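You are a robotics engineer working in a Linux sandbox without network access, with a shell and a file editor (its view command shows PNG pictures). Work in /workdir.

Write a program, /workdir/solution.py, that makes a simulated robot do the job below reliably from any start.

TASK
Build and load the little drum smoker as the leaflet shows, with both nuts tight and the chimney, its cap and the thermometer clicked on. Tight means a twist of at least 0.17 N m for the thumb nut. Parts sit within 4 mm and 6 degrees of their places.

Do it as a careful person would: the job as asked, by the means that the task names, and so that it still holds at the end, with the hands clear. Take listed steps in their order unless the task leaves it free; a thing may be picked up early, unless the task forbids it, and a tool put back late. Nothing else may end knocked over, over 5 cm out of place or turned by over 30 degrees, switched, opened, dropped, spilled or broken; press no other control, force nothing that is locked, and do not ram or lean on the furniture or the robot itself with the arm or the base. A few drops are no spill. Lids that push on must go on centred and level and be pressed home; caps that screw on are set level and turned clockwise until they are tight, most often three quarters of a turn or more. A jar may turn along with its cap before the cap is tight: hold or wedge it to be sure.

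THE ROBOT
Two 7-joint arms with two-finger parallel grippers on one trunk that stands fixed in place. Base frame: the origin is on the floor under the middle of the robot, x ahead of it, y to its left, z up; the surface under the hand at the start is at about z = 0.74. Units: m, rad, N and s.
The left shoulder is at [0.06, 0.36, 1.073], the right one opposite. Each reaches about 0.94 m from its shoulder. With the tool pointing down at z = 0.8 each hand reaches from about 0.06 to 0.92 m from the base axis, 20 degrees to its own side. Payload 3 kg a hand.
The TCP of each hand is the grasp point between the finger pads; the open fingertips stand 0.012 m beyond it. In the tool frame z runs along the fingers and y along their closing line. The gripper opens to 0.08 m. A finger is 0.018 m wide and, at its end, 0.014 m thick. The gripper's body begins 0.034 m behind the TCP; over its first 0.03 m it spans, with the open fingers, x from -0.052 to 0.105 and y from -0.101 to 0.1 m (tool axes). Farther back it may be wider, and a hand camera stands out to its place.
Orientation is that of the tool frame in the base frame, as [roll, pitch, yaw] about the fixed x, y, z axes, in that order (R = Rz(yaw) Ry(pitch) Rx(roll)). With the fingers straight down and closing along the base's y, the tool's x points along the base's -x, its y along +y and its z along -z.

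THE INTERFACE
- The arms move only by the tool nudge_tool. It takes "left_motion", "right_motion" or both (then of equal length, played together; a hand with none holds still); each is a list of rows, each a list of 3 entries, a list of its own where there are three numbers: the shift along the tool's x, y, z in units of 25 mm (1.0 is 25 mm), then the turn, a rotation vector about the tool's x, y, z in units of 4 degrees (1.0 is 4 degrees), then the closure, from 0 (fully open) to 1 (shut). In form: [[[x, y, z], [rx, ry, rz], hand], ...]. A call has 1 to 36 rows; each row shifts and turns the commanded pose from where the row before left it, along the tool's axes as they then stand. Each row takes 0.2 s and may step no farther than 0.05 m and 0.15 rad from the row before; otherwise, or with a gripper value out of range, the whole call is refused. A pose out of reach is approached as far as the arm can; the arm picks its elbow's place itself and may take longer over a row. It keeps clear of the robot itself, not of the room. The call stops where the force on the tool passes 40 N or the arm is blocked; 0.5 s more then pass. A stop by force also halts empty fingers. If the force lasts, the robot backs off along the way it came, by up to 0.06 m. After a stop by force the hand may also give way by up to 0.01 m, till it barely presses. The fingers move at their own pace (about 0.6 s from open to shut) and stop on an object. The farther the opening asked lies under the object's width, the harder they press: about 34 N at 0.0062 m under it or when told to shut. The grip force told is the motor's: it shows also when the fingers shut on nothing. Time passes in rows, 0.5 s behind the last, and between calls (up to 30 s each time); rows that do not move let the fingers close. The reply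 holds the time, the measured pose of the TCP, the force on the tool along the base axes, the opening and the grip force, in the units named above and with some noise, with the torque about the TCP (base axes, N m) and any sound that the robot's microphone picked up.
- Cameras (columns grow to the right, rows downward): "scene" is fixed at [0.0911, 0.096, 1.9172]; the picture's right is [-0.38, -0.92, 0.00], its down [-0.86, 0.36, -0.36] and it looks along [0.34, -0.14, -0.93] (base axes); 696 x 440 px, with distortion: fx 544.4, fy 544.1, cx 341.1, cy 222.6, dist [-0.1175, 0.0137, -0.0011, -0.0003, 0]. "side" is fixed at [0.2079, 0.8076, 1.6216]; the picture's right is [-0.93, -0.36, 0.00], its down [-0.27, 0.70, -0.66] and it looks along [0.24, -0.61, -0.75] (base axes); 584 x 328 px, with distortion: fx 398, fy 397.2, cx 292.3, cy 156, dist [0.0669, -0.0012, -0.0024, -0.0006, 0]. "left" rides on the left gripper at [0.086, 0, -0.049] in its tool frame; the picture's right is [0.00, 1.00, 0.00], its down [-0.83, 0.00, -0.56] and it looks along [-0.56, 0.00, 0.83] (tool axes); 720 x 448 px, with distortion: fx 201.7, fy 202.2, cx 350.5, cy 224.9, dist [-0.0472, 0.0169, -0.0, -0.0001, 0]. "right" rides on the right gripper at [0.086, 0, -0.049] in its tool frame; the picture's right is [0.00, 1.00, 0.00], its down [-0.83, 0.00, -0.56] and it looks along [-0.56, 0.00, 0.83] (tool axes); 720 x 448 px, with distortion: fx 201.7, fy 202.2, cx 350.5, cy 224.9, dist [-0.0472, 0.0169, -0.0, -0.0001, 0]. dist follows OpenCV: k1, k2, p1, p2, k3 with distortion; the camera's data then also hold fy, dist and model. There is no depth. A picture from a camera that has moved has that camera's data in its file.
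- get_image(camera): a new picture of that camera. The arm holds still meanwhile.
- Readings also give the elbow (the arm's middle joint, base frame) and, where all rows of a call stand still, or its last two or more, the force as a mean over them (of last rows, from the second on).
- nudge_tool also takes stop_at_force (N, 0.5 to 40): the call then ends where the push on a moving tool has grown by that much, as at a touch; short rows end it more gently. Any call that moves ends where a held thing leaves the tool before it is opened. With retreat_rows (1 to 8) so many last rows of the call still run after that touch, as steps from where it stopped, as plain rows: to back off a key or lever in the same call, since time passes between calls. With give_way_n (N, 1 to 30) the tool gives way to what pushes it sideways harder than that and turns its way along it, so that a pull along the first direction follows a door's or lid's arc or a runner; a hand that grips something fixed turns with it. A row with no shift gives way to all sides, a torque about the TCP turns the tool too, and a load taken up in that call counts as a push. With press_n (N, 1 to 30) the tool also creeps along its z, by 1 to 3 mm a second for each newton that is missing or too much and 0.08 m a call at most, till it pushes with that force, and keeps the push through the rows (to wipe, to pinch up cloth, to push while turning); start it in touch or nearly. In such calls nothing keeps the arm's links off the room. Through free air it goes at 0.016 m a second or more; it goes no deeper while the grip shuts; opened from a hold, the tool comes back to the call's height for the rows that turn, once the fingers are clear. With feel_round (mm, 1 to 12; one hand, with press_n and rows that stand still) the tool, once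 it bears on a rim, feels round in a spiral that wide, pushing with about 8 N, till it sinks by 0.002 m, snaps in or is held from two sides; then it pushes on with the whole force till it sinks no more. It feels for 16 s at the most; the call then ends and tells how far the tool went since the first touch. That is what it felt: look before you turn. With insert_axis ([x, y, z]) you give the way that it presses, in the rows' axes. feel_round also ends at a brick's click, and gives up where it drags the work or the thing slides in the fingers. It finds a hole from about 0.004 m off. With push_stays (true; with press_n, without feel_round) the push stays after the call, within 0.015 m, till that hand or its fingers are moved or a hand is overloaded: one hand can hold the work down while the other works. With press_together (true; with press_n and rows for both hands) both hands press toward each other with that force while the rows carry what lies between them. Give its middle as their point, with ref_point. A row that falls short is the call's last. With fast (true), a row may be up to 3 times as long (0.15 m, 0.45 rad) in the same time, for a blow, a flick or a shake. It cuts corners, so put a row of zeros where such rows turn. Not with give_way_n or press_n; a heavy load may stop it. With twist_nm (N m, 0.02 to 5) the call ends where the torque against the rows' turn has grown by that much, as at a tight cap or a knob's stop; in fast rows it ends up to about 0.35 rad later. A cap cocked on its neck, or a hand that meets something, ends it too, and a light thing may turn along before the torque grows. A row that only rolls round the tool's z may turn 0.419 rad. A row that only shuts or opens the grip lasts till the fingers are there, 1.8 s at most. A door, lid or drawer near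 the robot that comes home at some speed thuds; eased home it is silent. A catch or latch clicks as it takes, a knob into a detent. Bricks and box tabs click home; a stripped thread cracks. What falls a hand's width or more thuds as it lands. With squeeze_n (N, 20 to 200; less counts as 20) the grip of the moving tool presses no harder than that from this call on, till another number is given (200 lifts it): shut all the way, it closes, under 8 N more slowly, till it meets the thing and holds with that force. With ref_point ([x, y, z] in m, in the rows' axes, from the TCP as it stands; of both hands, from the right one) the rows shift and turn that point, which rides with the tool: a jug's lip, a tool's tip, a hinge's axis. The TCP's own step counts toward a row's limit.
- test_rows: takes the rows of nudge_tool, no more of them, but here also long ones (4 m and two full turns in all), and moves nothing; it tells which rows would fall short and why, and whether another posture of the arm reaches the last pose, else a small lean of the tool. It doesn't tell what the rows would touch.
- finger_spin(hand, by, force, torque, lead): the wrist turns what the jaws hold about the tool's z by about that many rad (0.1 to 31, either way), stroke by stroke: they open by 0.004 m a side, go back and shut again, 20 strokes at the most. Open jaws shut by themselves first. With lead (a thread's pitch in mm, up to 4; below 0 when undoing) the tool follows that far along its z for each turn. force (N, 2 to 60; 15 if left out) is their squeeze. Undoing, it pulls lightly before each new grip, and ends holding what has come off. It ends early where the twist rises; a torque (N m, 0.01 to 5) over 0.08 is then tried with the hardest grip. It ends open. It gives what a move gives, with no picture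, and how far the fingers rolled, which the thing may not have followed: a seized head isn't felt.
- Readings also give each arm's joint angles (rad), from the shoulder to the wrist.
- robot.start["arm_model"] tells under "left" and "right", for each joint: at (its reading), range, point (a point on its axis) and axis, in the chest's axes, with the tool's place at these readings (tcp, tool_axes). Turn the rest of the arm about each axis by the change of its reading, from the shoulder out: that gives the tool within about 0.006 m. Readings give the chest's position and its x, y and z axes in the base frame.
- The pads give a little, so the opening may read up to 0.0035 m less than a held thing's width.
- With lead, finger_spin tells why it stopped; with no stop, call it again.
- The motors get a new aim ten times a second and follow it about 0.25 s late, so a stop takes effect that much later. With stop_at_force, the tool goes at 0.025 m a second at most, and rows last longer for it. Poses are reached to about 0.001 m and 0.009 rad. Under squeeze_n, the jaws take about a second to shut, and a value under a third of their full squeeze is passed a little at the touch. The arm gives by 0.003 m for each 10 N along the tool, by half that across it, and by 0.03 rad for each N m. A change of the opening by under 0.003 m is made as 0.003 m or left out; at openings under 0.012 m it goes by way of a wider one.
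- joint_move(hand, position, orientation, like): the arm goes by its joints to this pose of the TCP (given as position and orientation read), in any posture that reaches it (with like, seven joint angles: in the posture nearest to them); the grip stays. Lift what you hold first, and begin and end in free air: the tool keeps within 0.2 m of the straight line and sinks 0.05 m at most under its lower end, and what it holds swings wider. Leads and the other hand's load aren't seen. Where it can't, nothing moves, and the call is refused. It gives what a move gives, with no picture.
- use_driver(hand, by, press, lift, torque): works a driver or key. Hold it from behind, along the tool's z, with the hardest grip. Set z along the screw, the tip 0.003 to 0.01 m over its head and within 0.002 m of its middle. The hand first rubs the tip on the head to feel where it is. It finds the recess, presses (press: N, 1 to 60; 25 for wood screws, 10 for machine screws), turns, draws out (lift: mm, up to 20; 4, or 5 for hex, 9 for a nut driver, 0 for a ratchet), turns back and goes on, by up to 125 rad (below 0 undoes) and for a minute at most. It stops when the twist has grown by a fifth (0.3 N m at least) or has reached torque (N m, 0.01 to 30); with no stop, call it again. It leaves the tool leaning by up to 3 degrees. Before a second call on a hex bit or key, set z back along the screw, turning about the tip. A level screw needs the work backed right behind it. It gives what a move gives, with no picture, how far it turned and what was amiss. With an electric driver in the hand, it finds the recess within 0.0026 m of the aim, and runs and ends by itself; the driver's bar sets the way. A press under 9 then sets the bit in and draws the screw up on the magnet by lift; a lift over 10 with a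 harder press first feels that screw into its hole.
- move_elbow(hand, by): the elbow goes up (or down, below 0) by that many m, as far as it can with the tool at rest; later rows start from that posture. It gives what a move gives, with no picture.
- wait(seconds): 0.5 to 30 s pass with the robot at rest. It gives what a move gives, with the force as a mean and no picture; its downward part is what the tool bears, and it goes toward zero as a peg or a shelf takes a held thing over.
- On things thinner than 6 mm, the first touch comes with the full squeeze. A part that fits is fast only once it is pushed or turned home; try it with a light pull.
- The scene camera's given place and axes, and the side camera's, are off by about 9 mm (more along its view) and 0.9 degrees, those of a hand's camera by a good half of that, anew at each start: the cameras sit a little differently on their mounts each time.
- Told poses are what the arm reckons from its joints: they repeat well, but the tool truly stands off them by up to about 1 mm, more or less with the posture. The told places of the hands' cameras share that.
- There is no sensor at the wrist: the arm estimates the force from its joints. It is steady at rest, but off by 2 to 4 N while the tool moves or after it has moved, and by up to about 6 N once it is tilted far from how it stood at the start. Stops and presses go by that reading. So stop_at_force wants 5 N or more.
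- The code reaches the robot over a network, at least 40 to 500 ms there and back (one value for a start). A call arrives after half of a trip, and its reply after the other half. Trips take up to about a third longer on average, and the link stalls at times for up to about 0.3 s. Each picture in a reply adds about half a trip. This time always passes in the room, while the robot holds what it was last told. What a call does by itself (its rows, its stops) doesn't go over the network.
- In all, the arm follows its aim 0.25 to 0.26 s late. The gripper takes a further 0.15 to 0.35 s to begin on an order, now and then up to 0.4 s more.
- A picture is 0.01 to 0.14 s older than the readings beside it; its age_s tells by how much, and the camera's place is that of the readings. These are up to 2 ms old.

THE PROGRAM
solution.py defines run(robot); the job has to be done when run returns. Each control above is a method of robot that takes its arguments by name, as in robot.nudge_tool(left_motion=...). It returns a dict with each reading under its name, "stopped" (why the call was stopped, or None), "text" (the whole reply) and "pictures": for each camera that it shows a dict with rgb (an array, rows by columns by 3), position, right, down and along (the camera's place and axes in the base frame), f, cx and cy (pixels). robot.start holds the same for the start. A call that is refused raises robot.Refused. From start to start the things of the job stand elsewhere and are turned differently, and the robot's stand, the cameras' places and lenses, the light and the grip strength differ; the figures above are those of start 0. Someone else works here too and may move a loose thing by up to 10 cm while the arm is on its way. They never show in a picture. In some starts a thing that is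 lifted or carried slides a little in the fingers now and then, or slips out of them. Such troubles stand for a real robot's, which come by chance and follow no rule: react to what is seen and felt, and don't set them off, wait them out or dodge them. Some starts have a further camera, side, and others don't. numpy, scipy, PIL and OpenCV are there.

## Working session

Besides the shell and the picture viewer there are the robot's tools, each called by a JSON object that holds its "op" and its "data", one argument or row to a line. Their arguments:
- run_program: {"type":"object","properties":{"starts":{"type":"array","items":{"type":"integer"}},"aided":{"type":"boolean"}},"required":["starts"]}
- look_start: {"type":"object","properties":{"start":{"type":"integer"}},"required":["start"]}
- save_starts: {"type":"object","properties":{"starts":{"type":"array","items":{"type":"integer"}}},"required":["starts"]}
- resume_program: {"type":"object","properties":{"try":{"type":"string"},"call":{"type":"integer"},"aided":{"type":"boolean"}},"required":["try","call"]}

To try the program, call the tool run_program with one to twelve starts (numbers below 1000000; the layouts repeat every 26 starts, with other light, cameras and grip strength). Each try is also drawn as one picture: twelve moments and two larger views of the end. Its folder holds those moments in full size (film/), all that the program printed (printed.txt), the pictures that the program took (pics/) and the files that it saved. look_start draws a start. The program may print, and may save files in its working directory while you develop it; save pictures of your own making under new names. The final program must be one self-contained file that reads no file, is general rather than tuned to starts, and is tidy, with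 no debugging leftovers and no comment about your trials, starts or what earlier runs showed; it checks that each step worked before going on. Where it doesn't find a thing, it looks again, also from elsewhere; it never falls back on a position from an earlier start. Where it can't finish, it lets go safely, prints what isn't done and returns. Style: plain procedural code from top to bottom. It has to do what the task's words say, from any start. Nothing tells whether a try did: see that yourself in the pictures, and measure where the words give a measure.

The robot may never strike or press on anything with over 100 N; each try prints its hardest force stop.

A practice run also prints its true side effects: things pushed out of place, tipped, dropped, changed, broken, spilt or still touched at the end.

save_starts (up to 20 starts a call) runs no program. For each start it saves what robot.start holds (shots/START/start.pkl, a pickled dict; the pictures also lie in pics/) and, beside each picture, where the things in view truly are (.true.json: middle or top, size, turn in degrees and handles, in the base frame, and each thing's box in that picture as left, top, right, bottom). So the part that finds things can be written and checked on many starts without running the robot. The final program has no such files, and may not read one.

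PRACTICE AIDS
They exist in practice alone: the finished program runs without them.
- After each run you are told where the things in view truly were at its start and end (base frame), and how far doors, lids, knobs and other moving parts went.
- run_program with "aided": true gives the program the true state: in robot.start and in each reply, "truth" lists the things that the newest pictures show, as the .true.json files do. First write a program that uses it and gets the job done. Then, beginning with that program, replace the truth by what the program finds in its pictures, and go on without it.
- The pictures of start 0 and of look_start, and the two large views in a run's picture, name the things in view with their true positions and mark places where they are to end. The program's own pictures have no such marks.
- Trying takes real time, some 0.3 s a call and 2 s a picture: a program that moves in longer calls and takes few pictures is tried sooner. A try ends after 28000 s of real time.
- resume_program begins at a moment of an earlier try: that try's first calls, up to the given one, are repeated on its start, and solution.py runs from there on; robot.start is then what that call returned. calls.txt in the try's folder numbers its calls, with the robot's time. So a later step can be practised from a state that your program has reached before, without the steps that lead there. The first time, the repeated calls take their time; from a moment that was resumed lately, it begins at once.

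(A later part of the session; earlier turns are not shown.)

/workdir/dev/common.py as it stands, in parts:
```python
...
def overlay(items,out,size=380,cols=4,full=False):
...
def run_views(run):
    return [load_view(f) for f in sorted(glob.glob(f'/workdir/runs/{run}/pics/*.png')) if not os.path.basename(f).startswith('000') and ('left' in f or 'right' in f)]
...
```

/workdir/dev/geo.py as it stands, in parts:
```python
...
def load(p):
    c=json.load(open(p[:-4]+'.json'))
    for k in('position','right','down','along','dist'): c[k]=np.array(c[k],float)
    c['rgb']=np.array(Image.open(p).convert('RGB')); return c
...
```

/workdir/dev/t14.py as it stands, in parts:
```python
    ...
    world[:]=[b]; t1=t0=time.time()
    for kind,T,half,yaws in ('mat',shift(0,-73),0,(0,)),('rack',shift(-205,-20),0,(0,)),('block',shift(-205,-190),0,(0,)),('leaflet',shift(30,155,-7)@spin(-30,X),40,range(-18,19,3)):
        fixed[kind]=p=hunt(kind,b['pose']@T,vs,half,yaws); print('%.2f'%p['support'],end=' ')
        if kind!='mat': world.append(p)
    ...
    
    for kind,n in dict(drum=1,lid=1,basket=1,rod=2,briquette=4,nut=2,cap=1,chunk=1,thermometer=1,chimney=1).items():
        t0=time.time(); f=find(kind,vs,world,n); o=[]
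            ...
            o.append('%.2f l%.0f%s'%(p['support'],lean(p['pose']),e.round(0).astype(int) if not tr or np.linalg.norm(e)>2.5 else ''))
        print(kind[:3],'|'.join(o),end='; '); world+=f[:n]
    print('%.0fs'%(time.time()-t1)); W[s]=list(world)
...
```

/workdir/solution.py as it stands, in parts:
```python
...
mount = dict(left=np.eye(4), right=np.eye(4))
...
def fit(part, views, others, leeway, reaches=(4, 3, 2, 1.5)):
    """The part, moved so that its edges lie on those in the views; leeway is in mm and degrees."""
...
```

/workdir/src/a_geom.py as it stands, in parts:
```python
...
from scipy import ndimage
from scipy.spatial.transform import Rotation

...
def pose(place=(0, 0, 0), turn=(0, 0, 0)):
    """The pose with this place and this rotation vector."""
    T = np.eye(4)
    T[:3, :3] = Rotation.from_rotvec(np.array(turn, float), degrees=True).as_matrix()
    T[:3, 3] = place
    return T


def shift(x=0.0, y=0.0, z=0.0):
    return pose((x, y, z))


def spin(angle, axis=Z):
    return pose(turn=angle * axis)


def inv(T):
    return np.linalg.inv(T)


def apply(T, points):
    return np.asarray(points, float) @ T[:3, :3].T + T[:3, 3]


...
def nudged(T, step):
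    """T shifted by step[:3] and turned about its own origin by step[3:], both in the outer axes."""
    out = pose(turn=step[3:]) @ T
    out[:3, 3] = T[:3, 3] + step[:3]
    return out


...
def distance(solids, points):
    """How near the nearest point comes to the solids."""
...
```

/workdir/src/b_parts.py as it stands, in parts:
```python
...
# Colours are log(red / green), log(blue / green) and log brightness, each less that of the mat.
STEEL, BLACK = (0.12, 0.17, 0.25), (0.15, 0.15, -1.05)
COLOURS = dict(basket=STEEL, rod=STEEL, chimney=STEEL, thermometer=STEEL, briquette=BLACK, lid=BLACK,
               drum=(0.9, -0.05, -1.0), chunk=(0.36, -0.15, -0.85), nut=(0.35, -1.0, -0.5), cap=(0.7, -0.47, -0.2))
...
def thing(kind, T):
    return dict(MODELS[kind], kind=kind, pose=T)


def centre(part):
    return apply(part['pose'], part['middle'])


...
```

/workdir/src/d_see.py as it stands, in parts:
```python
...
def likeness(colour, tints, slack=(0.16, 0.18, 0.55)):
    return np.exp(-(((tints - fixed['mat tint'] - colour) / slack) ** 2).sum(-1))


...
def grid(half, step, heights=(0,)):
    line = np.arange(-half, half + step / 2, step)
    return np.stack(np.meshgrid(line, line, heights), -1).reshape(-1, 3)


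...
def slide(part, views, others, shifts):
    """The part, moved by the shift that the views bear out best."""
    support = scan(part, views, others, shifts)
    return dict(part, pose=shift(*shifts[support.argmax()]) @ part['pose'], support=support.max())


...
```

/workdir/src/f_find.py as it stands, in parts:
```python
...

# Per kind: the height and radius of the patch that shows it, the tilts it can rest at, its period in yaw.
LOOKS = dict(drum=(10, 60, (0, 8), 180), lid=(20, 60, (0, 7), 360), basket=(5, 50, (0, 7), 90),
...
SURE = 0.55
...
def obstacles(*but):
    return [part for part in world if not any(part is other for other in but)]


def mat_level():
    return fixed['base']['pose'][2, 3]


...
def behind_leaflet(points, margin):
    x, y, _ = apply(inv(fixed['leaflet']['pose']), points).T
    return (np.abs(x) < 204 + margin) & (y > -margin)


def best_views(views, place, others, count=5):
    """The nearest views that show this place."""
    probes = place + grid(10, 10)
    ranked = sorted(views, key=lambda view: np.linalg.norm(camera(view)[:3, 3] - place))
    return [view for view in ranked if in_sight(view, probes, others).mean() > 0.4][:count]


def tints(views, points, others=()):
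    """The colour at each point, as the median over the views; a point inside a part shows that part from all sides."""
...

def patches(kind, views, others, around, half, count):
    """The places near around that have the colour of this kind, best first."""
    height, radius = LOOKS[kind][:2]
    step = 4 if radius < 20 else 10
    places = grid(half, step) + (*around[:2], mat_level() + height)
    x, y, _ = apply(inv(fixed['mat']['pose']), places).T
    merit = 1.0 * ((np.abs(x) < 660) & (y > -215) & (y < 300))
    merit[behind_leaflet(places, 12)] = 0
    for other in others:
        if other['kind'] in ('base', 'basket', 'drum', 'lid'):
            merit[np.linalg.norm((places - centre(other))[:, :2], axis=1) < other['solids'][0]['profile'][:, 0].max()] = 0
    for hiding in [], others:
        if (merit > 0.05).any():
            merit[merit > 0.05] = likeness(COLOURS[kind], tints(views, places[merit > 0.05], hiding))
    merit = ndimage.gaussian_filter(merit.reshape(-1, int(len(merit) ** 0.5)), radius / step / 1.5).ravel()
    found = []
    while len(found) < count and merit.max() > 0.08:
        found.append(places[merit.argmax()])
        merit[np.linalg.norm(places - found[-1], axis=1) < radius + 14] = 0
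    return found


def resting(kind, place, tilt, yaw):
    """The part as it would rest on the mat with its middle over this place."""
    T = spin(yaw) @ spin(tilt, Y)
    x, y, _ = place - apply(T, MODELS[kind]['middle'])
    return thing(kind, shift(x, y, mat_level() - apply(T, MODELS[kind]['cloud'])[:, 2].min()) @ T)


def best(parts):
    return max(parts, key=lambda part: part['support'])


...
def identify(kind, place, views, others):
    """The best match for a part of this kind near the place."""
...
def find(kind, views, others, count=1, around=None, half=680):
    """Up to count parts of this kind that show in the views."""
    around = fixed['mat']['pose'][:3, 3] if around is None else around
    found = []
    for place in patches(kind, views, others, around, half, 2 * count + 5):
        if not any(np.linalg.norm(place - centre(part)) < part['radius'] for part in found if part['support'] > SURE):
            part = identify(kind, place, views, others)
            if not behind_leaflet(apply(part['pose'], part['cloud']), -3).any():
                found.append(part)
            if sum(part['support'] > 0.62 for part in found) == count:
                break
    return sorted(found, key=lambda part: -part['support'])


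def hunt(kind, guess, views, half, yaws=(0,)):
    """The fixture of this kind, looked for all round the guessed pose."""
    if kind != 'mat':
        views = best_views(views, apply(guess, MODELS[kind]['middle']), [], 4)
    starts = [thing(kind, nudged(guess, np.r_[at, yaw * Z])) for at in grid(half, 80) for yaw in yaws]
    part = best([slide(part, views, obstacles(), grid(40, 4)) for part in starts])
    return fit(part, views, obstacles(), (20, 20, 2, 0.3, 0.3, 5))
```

View /workdir/v/a.png

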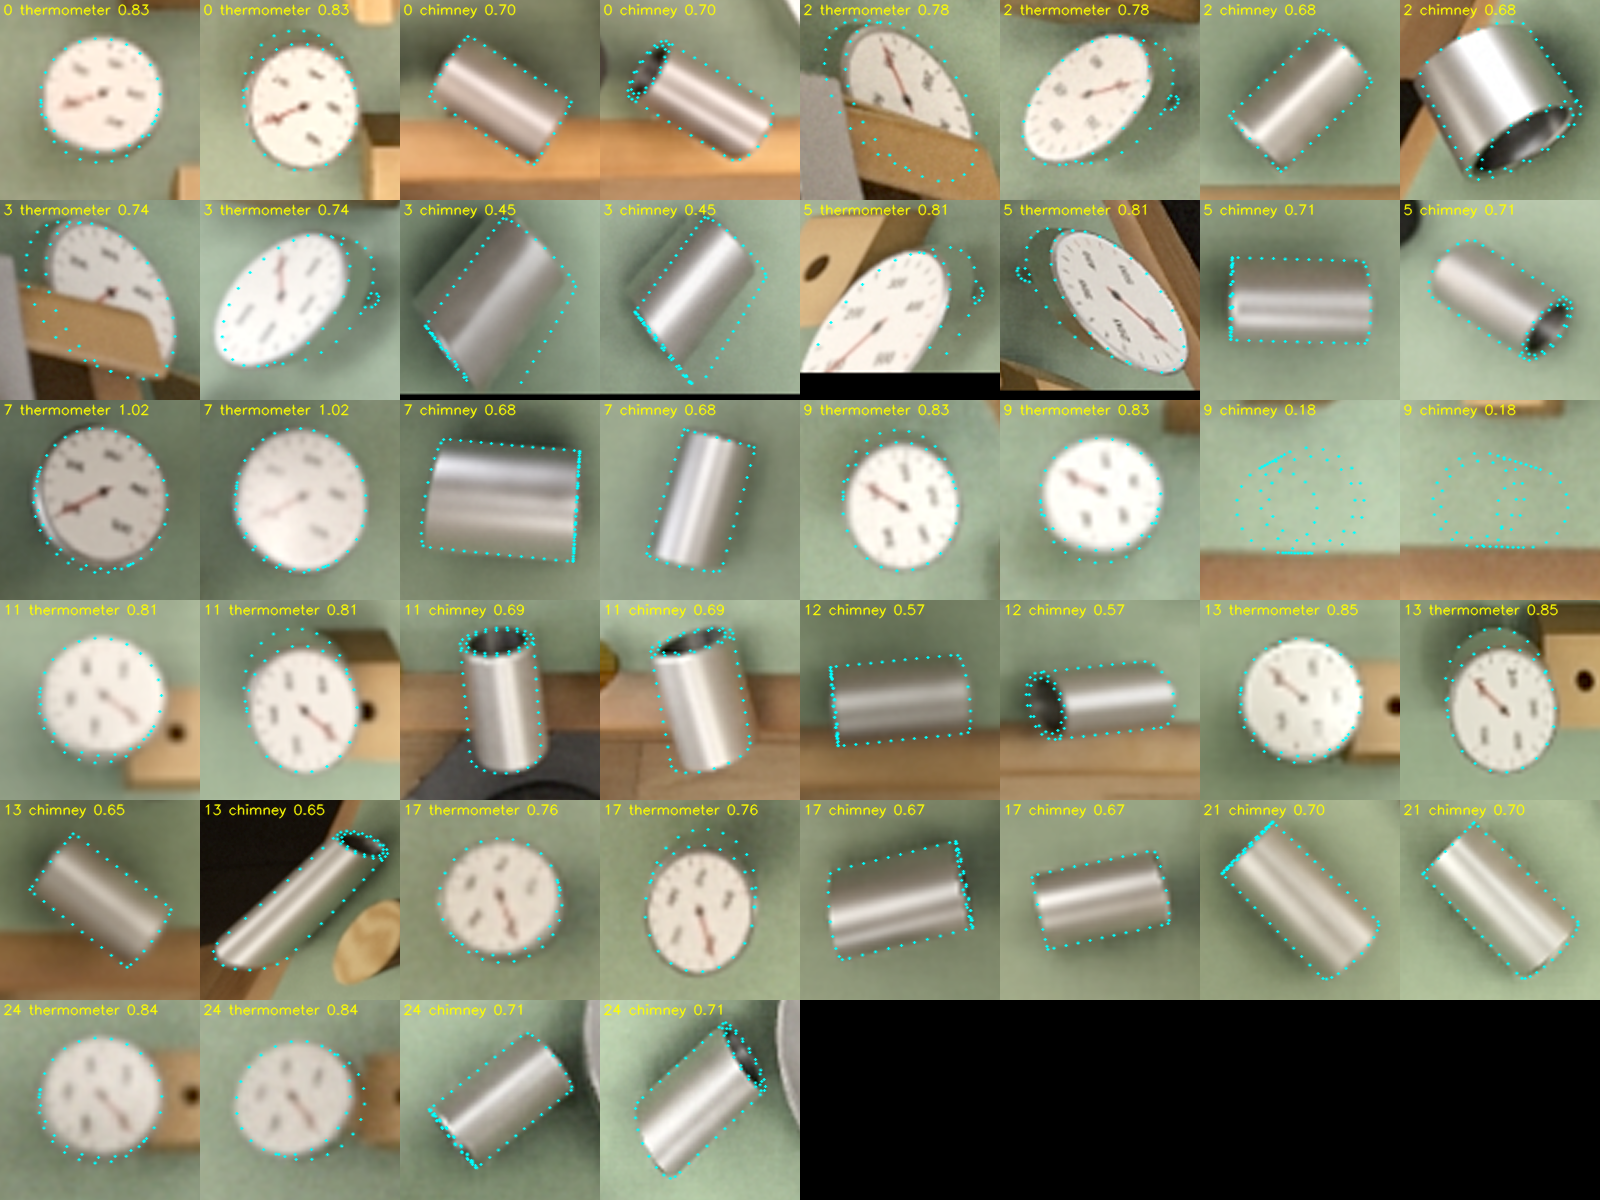

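```bash
cd /workdir; python - <<'E'
p='src/f_find.py'; s=open(p).read()
a=s.index("def patches"); b=s.index("def resting")
s=s[:a]+'''def patches(kind, views, others, around, half, count):
    """Places near around where something unknown shows; those with this kind's colour come first."""
    heights, radius = LOOKS[kind][:2]
    step = 4 if radius < 20 else 10
    places = grid(half, step) + (*around[:2], mat_level())
    x, y, _ = apply(inv(fixed['mat']['pose']), places).T
    free = (np.abs(x) < 660) & (y > -205) & (y < 300)
    taken = np.vstack([apply(other['pose'], other['cloud']) for other in others if other['kind'] != 'leaflet'])
    free[free] = KDTree(taken[:, :2]).query(places[free, :2], distance_upper_bound=5)[0] > 5
    merits = []
    for height in heights:
        merit = 1.0 * (free & ~behind_leaflet(places + height * Z, 12))
        for hiding in [], others:
            if (merit > 0.1).any():
                seen = tints(views, places[merit > 0.1] + height * Z, hiding)
                plain = likeness((0, 0, 0), seen, (0.12, 0.16, 1.0)) + likeness(WOOD, seen, (0.2, 0.2, 0.9))
                merit[merit > 0.1] = likeness(COLOURS[kind], seen) + 0.3 * (plain < 0.4) * (seen[:, 0] < 9)
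        merits.append(ndimage.gaussian_filter(merit.reshape(-1, int(len(merit) ** 0.5)), radius / step / 1.5))
    merit, found = np.max(merits, 0).ravel(), []
    while len(found) < count and merit.max() > 0.1:
        found.append(places[merit.argmax()] + heights[0] * Z)
        merit[np.linalg.norm((places - found[-1])[:, :2], axis=1) < radius + 14] = 0
    return found


'''+s[b:]
a=s.index("# Per kind"); b=s.index("SURE")
s=s[:a]+"""# Per kind: the heights and the radius of the patch that shows it, the tilts it can rest at, its period in yaw.
LOOKS = dict(drum=((10,), 60, (0, 8), 180), lid=((20,), 60, (0, 7), 360), basket=((5,), 50, (0, 7), 90),
             briquette=((10,), 10, (0, 90), 0), chunk=((10,), 8, (0, 90), 0), chimney=((12, 42), 9, (90, 0), 0),
             nut=((12,), 7, (0, 90, 180), 0), cap=((8,), 10, (0, 180), 0), rod=((12,), 3, (90,), 0),
             thermometer=((31, 15), 10, (0, 60, 90, 180), 0))
"""+s[b:]
s=s.replace("""        if not any(np.linalg.norm(place - centre(part)) < part['radius'] for part in found if part['support'] > SURE):
            part = identify(kind, place, views, others)
""","""        sure = [part for part in found if part['support'] > SURE]
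        if all(distance(part['solids'], apply(inv(part['pose']), [place])) > 16 for part in sure):
            part = identify(kind, place, views, others + sure)
""").replace("if sum(part['support'] > 0.62 for part in found) == count:","if sum(part['support'] > SURE for part in found) == count:")
open(p,'w').write(s)
p='src/b_parts.py'; s=open(p).read()
s=s.replace("STEEL, BLACK = (0.12, 0.17, 0.25), (0.15, 0.15, -1.05)","STEEL, BLACK, WOOD = (0.12, 0.17, 0.25), (0.15, 0.15, -1.05), (0.37, -0.25, 0.05)")
open(p,'w').write(s)
p='src/a_geom.py'; s=open(p).read()
s=s.replace("from scipy.spatial.transform","from scipy.spatial import KDTree\nfrom scipy.spatial.transform")
open(p,'w').write(s)
p='dev/t14.py'; s=open(p).read()
s=s.replace("thermometer=1,chimney=1","chimney=1,thermometer=1").replace("world+=f[:n]","world+=[p for p in f[:n] if p['support']>0.42]").replace("; print('%.2f'%p['support'],end=' ')","").replace("print(kind[:3],'|'.join(o),end='; ')","print(kind[:3],'|'.join(o),end='; ') if kind in('rod','chimney','thermometer','chunk') or len(f)!=n or f[n-1]['support']<.55 else 0")
open(p,'w').write(s)
E
cd dev; export OMP_NUM_THREADS=1 OPENBLAS_NUM_THREADS=1; python t14.py 0 2 3 5 7 9 > o1.txt & python t14.py 11 12 13 17 21 24 > o2.txt; wait; cat o1.txt o2.txt; cat > t17.py <<'E'
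from common import *
cal=pickle.load(open('cal.pkl','rb')); W={k:v for f in('w0.pkl','w11.pkl') for k,v in pickle.load(open(f,'rb')).items()}; it=[]
for s,k in (3,'chimney'),(12,'thermometer'),(9,'chimney'):
    vs=run_views(f'011_start{s}')
    for v in vs: v['mount']=mount[v['hand']]=cal[s,v['hand']][0]
    for p in W[s]:
        if p['kind']==k: it+=[(v,[p],'%d %s %.2f'%(s,v['file'][-13:-4],p['support'])) for v in sorted(best_views(vs,centre(p),[q for q in W[s] if q is not p],8),key=lambda v:v['file'])]
overlay(it,'../v/a.png',size=170,cols=8)
E
python t17.py
```

```text
== 0 rod 0.72 l90|0.65 l90|0.33 l90[ 42 361   1]; chu 0.84 l0; chi 0.70 l90[ 374 -202  766]; the 0.88 l0[458 297 771]; 32s
== 2 rod 0.63 l90|0.61 l90|0.54 l90[2 0 2]; chu 0.80 l0[ 1 -1  2]; chi 0.68 l90[349  -3 765]; the 0.78 l0[425 280 773]; 41s
== 3 rod 0.74 l90[ 5 -1 -1]|0.71 l90|0.31 l90[ 1 98  0]; chu 0.84 l0; chi 0.48 l90[481 -61 766]|0.36 l90[488 -57 766]; the 0.74 l0[520 181 770]; 38s
== 5 rod 0.73 l90[-3  1 -1]|0.69 l90[-2  1  0]|0.40 l90[ -3 -46   0]; chu 0.61 l1; chi 0.71 l90[ 453 -243  767]; the 0.80 l0[316 216 770]; 37s
== 7 rod 0.76 l90[-2 -1  2]|0.74 l90[-1 -1  2]|0.22 l90[-116  261    1]; chu 0.82 l0; chi 0.67 l90[ 520 -143  767]; the 1.02 l0[445  17 770]; 39s
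== 9 rod 0.68 l90|0.68 l90; chu 0.86 l0; chi 0.37 l0[515 308 775]|0.27 l0[510 306 775]; the 0.82 l0[514 310 770]; 32s
== 11 rod 0.71 l90|0.70 l90[1 0 3]|0.19 l90[ 71 113   1]; chu 0.52 l90|0.28 l0[-241 -693  -16]; chi 0.59 l71[308  48 767]|0.36 l0[387 382 775]; the 0.81 l0[386 384 770]; 40s
== 12 rod 0.69 l90|0.62 l90[ 0 -2  2]|0.48 l90[-303  254    1]; chu 0.74 l0|0.22 l0[ -82 -673    9]; chi 0.62 l90[ 426 -143  765]; the 0.43 l60[518 360 763]|0.41 l60[832 -70 769]; 51s
== 13 rod 0.77 l90|0.77 l90|0.27 l90[ 23 173   0]; chu 0.80 l0; chi 0.67 l90[378 -88 766]; the 0.84 l0[425 288 771]; 33s
== 17 rod 0.74 l90|0.68 l90[1 0 3]|0.24 l90[-17 355  10]; chu 0.77 l1; chi 0.67 l90[ 381 -148  766]; the 0.76 l0[335 403 770]; 34s
== 21 rod 0.73 l90|0.69 l90|0.35 l90[-63 122   0]; chu 0.85 l0; chi 0.70 l90[402 -31 766]; the 0.43 l60[ 703 -181  769]|0.27 l0[ 684 -165  776]; 47s
== 24 rod 0.70 l90|0.69 l90|0.20 l90[-21 367   0]; chu 0.72 l0; chi 0.71 l90[ 532 -256  766]; the 0.83 l0[523 239 770]; 32s
```

View /workdir/v/a.png

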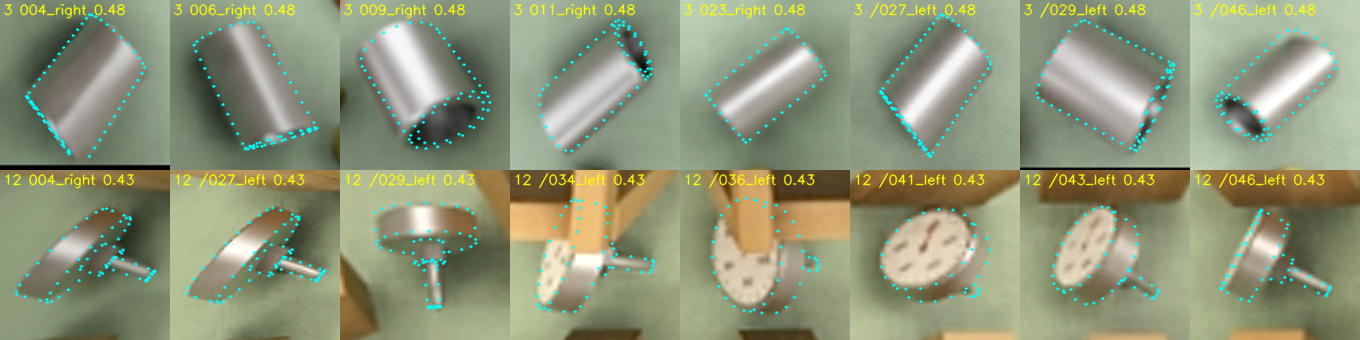

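```bash
cd /workdir/dev; cat > t18.py <<'E'
from common import *
cal=pickle.load(open('cal.pkl','rb')); W={k:v for f in('w0.pkl','w11.pkl') for k,v in pickle.load(open(f,'rb')).items()}; it=[]
for s,ks in (9,(3,8)),(21,(15,17)):
    vs=run_views(f'011_start{s}')
    for v in vs: v['mount']=mount[v['hand']]=cal[s,v['hand']][0]
    it+=[(vs[k],W[s]) for k in ks]
overlay(it,'../v/a.png',size=640,cols=2,full=True)
E
python t18.py
```

```text
(no output)
```

View /workdir/v/a.png

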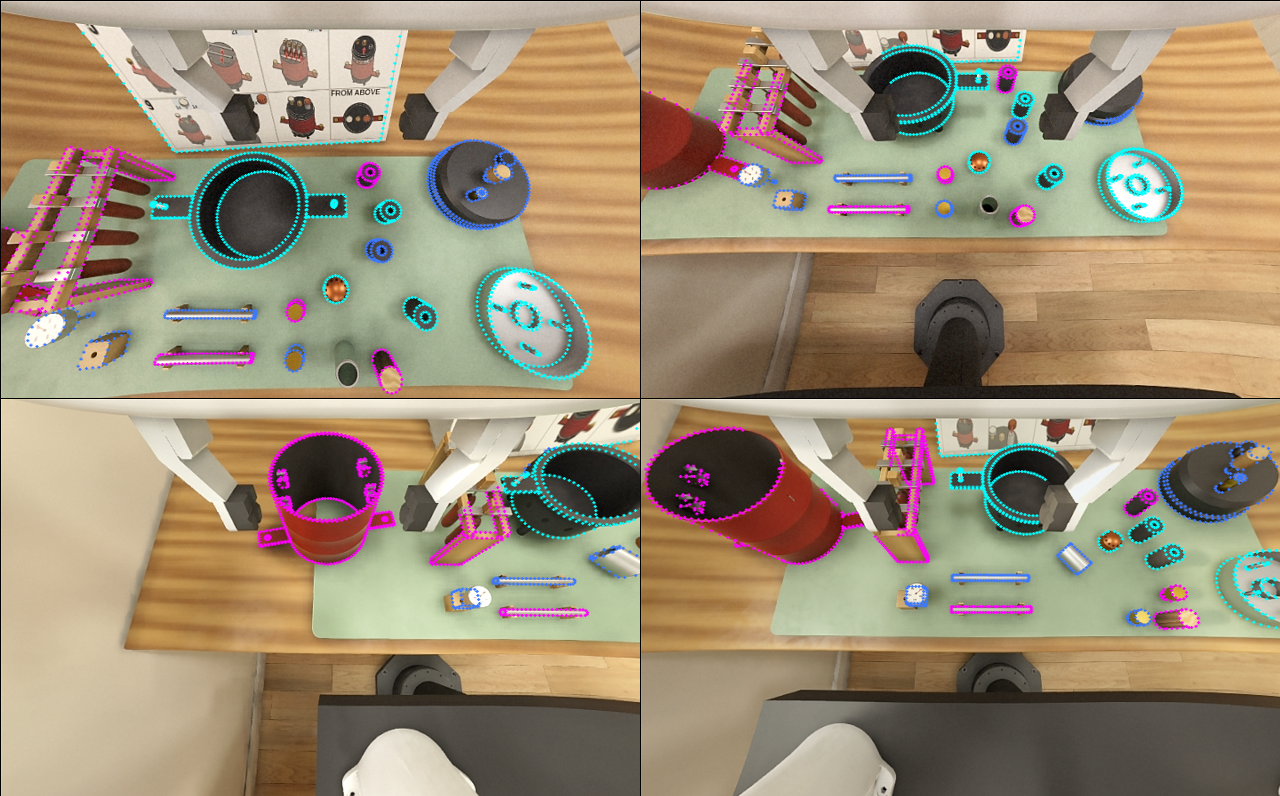

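```bash
cd /workdir; python - <<'E'
p='src/f_find.py'; s=open(p).read()
s=s.replace("(0.12, 0.16, 1.0))","(0.12, 0.16, 0.45))").replace("2 * count + 5","count + 9")
s=s.replace("for other in others if other['kind'] != 'leaflet'])","for other in others\n                       if other['kind'] not in ('leaflet', 'block')])")
s=s.replace("(np.abs(x) < 204 + margin) & (y > -margin)","(np.abs(x) < 204 + 5 * margin) & (y > -margin)")
a=s.index("def hunt")
s=s[:a]+'''def hunt(kind, guess, views, half, yaws=(0,)):
    """The fixture of this kind, looked for within half of the guessed pose."""
    if kind != 'mat':
        views = best_views(views, apply(guess, MODELS[kind]['middle']), [], 4)
    tile = min(half, 40)
    starts = [thing(kind, nudged(guess, np.r_[at, yaw * Z])) for at in grid(half - tile, 2 * tile) for yaw in yaws]
    part = best([slide(part, views, obstacles(), grid(tile, min(4, tile / 3))) for part in starts])
    return fit(part, views, obstacles(), (20, 20, 2, 0.3, 0.3, 5))
'''
open(p,'w').write(s)
p='dev/t14.py'; s=open(p).read()
s=s.replace("shift(0,-73),0","shift(0,-73),40").replace("shift(-205,-20),0","shift(-205,-20),40").replace("shift(-205,-190),0","shift(-205,-190),6").replace("spin(-30,X),40","spin(-30,X),80").replace("if kind in('rod','chimney','thermometer','chunk') or","if kind in('chimney','thermometer') or").replace("len(f)!=n or f[n-1]['support']<.55","len(f)<n or f[n-1]['support']<.55")
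open(p,'w').write(s)
E
cd dev; export OMP_NUM_THREADS=1 OPENBLAS_NUM_THREADS=1; python t14.py 0 2 3 5 7 9 > o1.txt & python t14.py 11 12 13 17 21 24 > o2.txt; wait; cat o1.txt o2.txt
```

```text
== 0 chi 0.75 l90[ 374 -202  766]; the 0.88 l0[458 297 771]; 37s
== 2 chi 0.68 l90[349  -3 765]; the 0.70 l0[425 282 770]; 44s
== 3 chi 0.48 l90[481 -61 766]|0.36 l90[488 -57 766]; the 0.74 l0[520 181 770]; 46s
== 5 chi 0.71 l90[ 453 -243  767]; the 0.80 l0[316 216 770]; 39s
== 7 chi 0.67 l90[ 520 -143  767]; the 1.02 l0[445  17 770]; 40s
== 9 chi 0.71 l0[461 -75 776]|0.37 l0[515 308 775]; the 0.82 l0[514 310 770]; 40s
== 11 chu 0.52 l90|0.39 l91[  1 -19  -6]; chi 0.59 l71[308  48 767]|0.37 l0[387 384 775]; the 0.81 l0[386 384 770]; 48s
== 12 chi 0.62 l90[ 426 -143  765]; the 0.43 l60[518 360 763]|0.22 l60[522 369 768]; 58s
== 13 chi 0.67 l90[378 -88 766]; the 0.85 l0[426 289 770]; 38s
== 17 chi 0.67 l90[ 381 -148  766]; the 0.76 l0[335 403 770]; 42s
== 21 chi 0.70 l90[402 -31 766]; the 0.74 l0[332 240 771]; 37s
== 24 chi 0.71 l90[ 532 -256  766]; the 0.84 l0[523 239 770]; 37s
```

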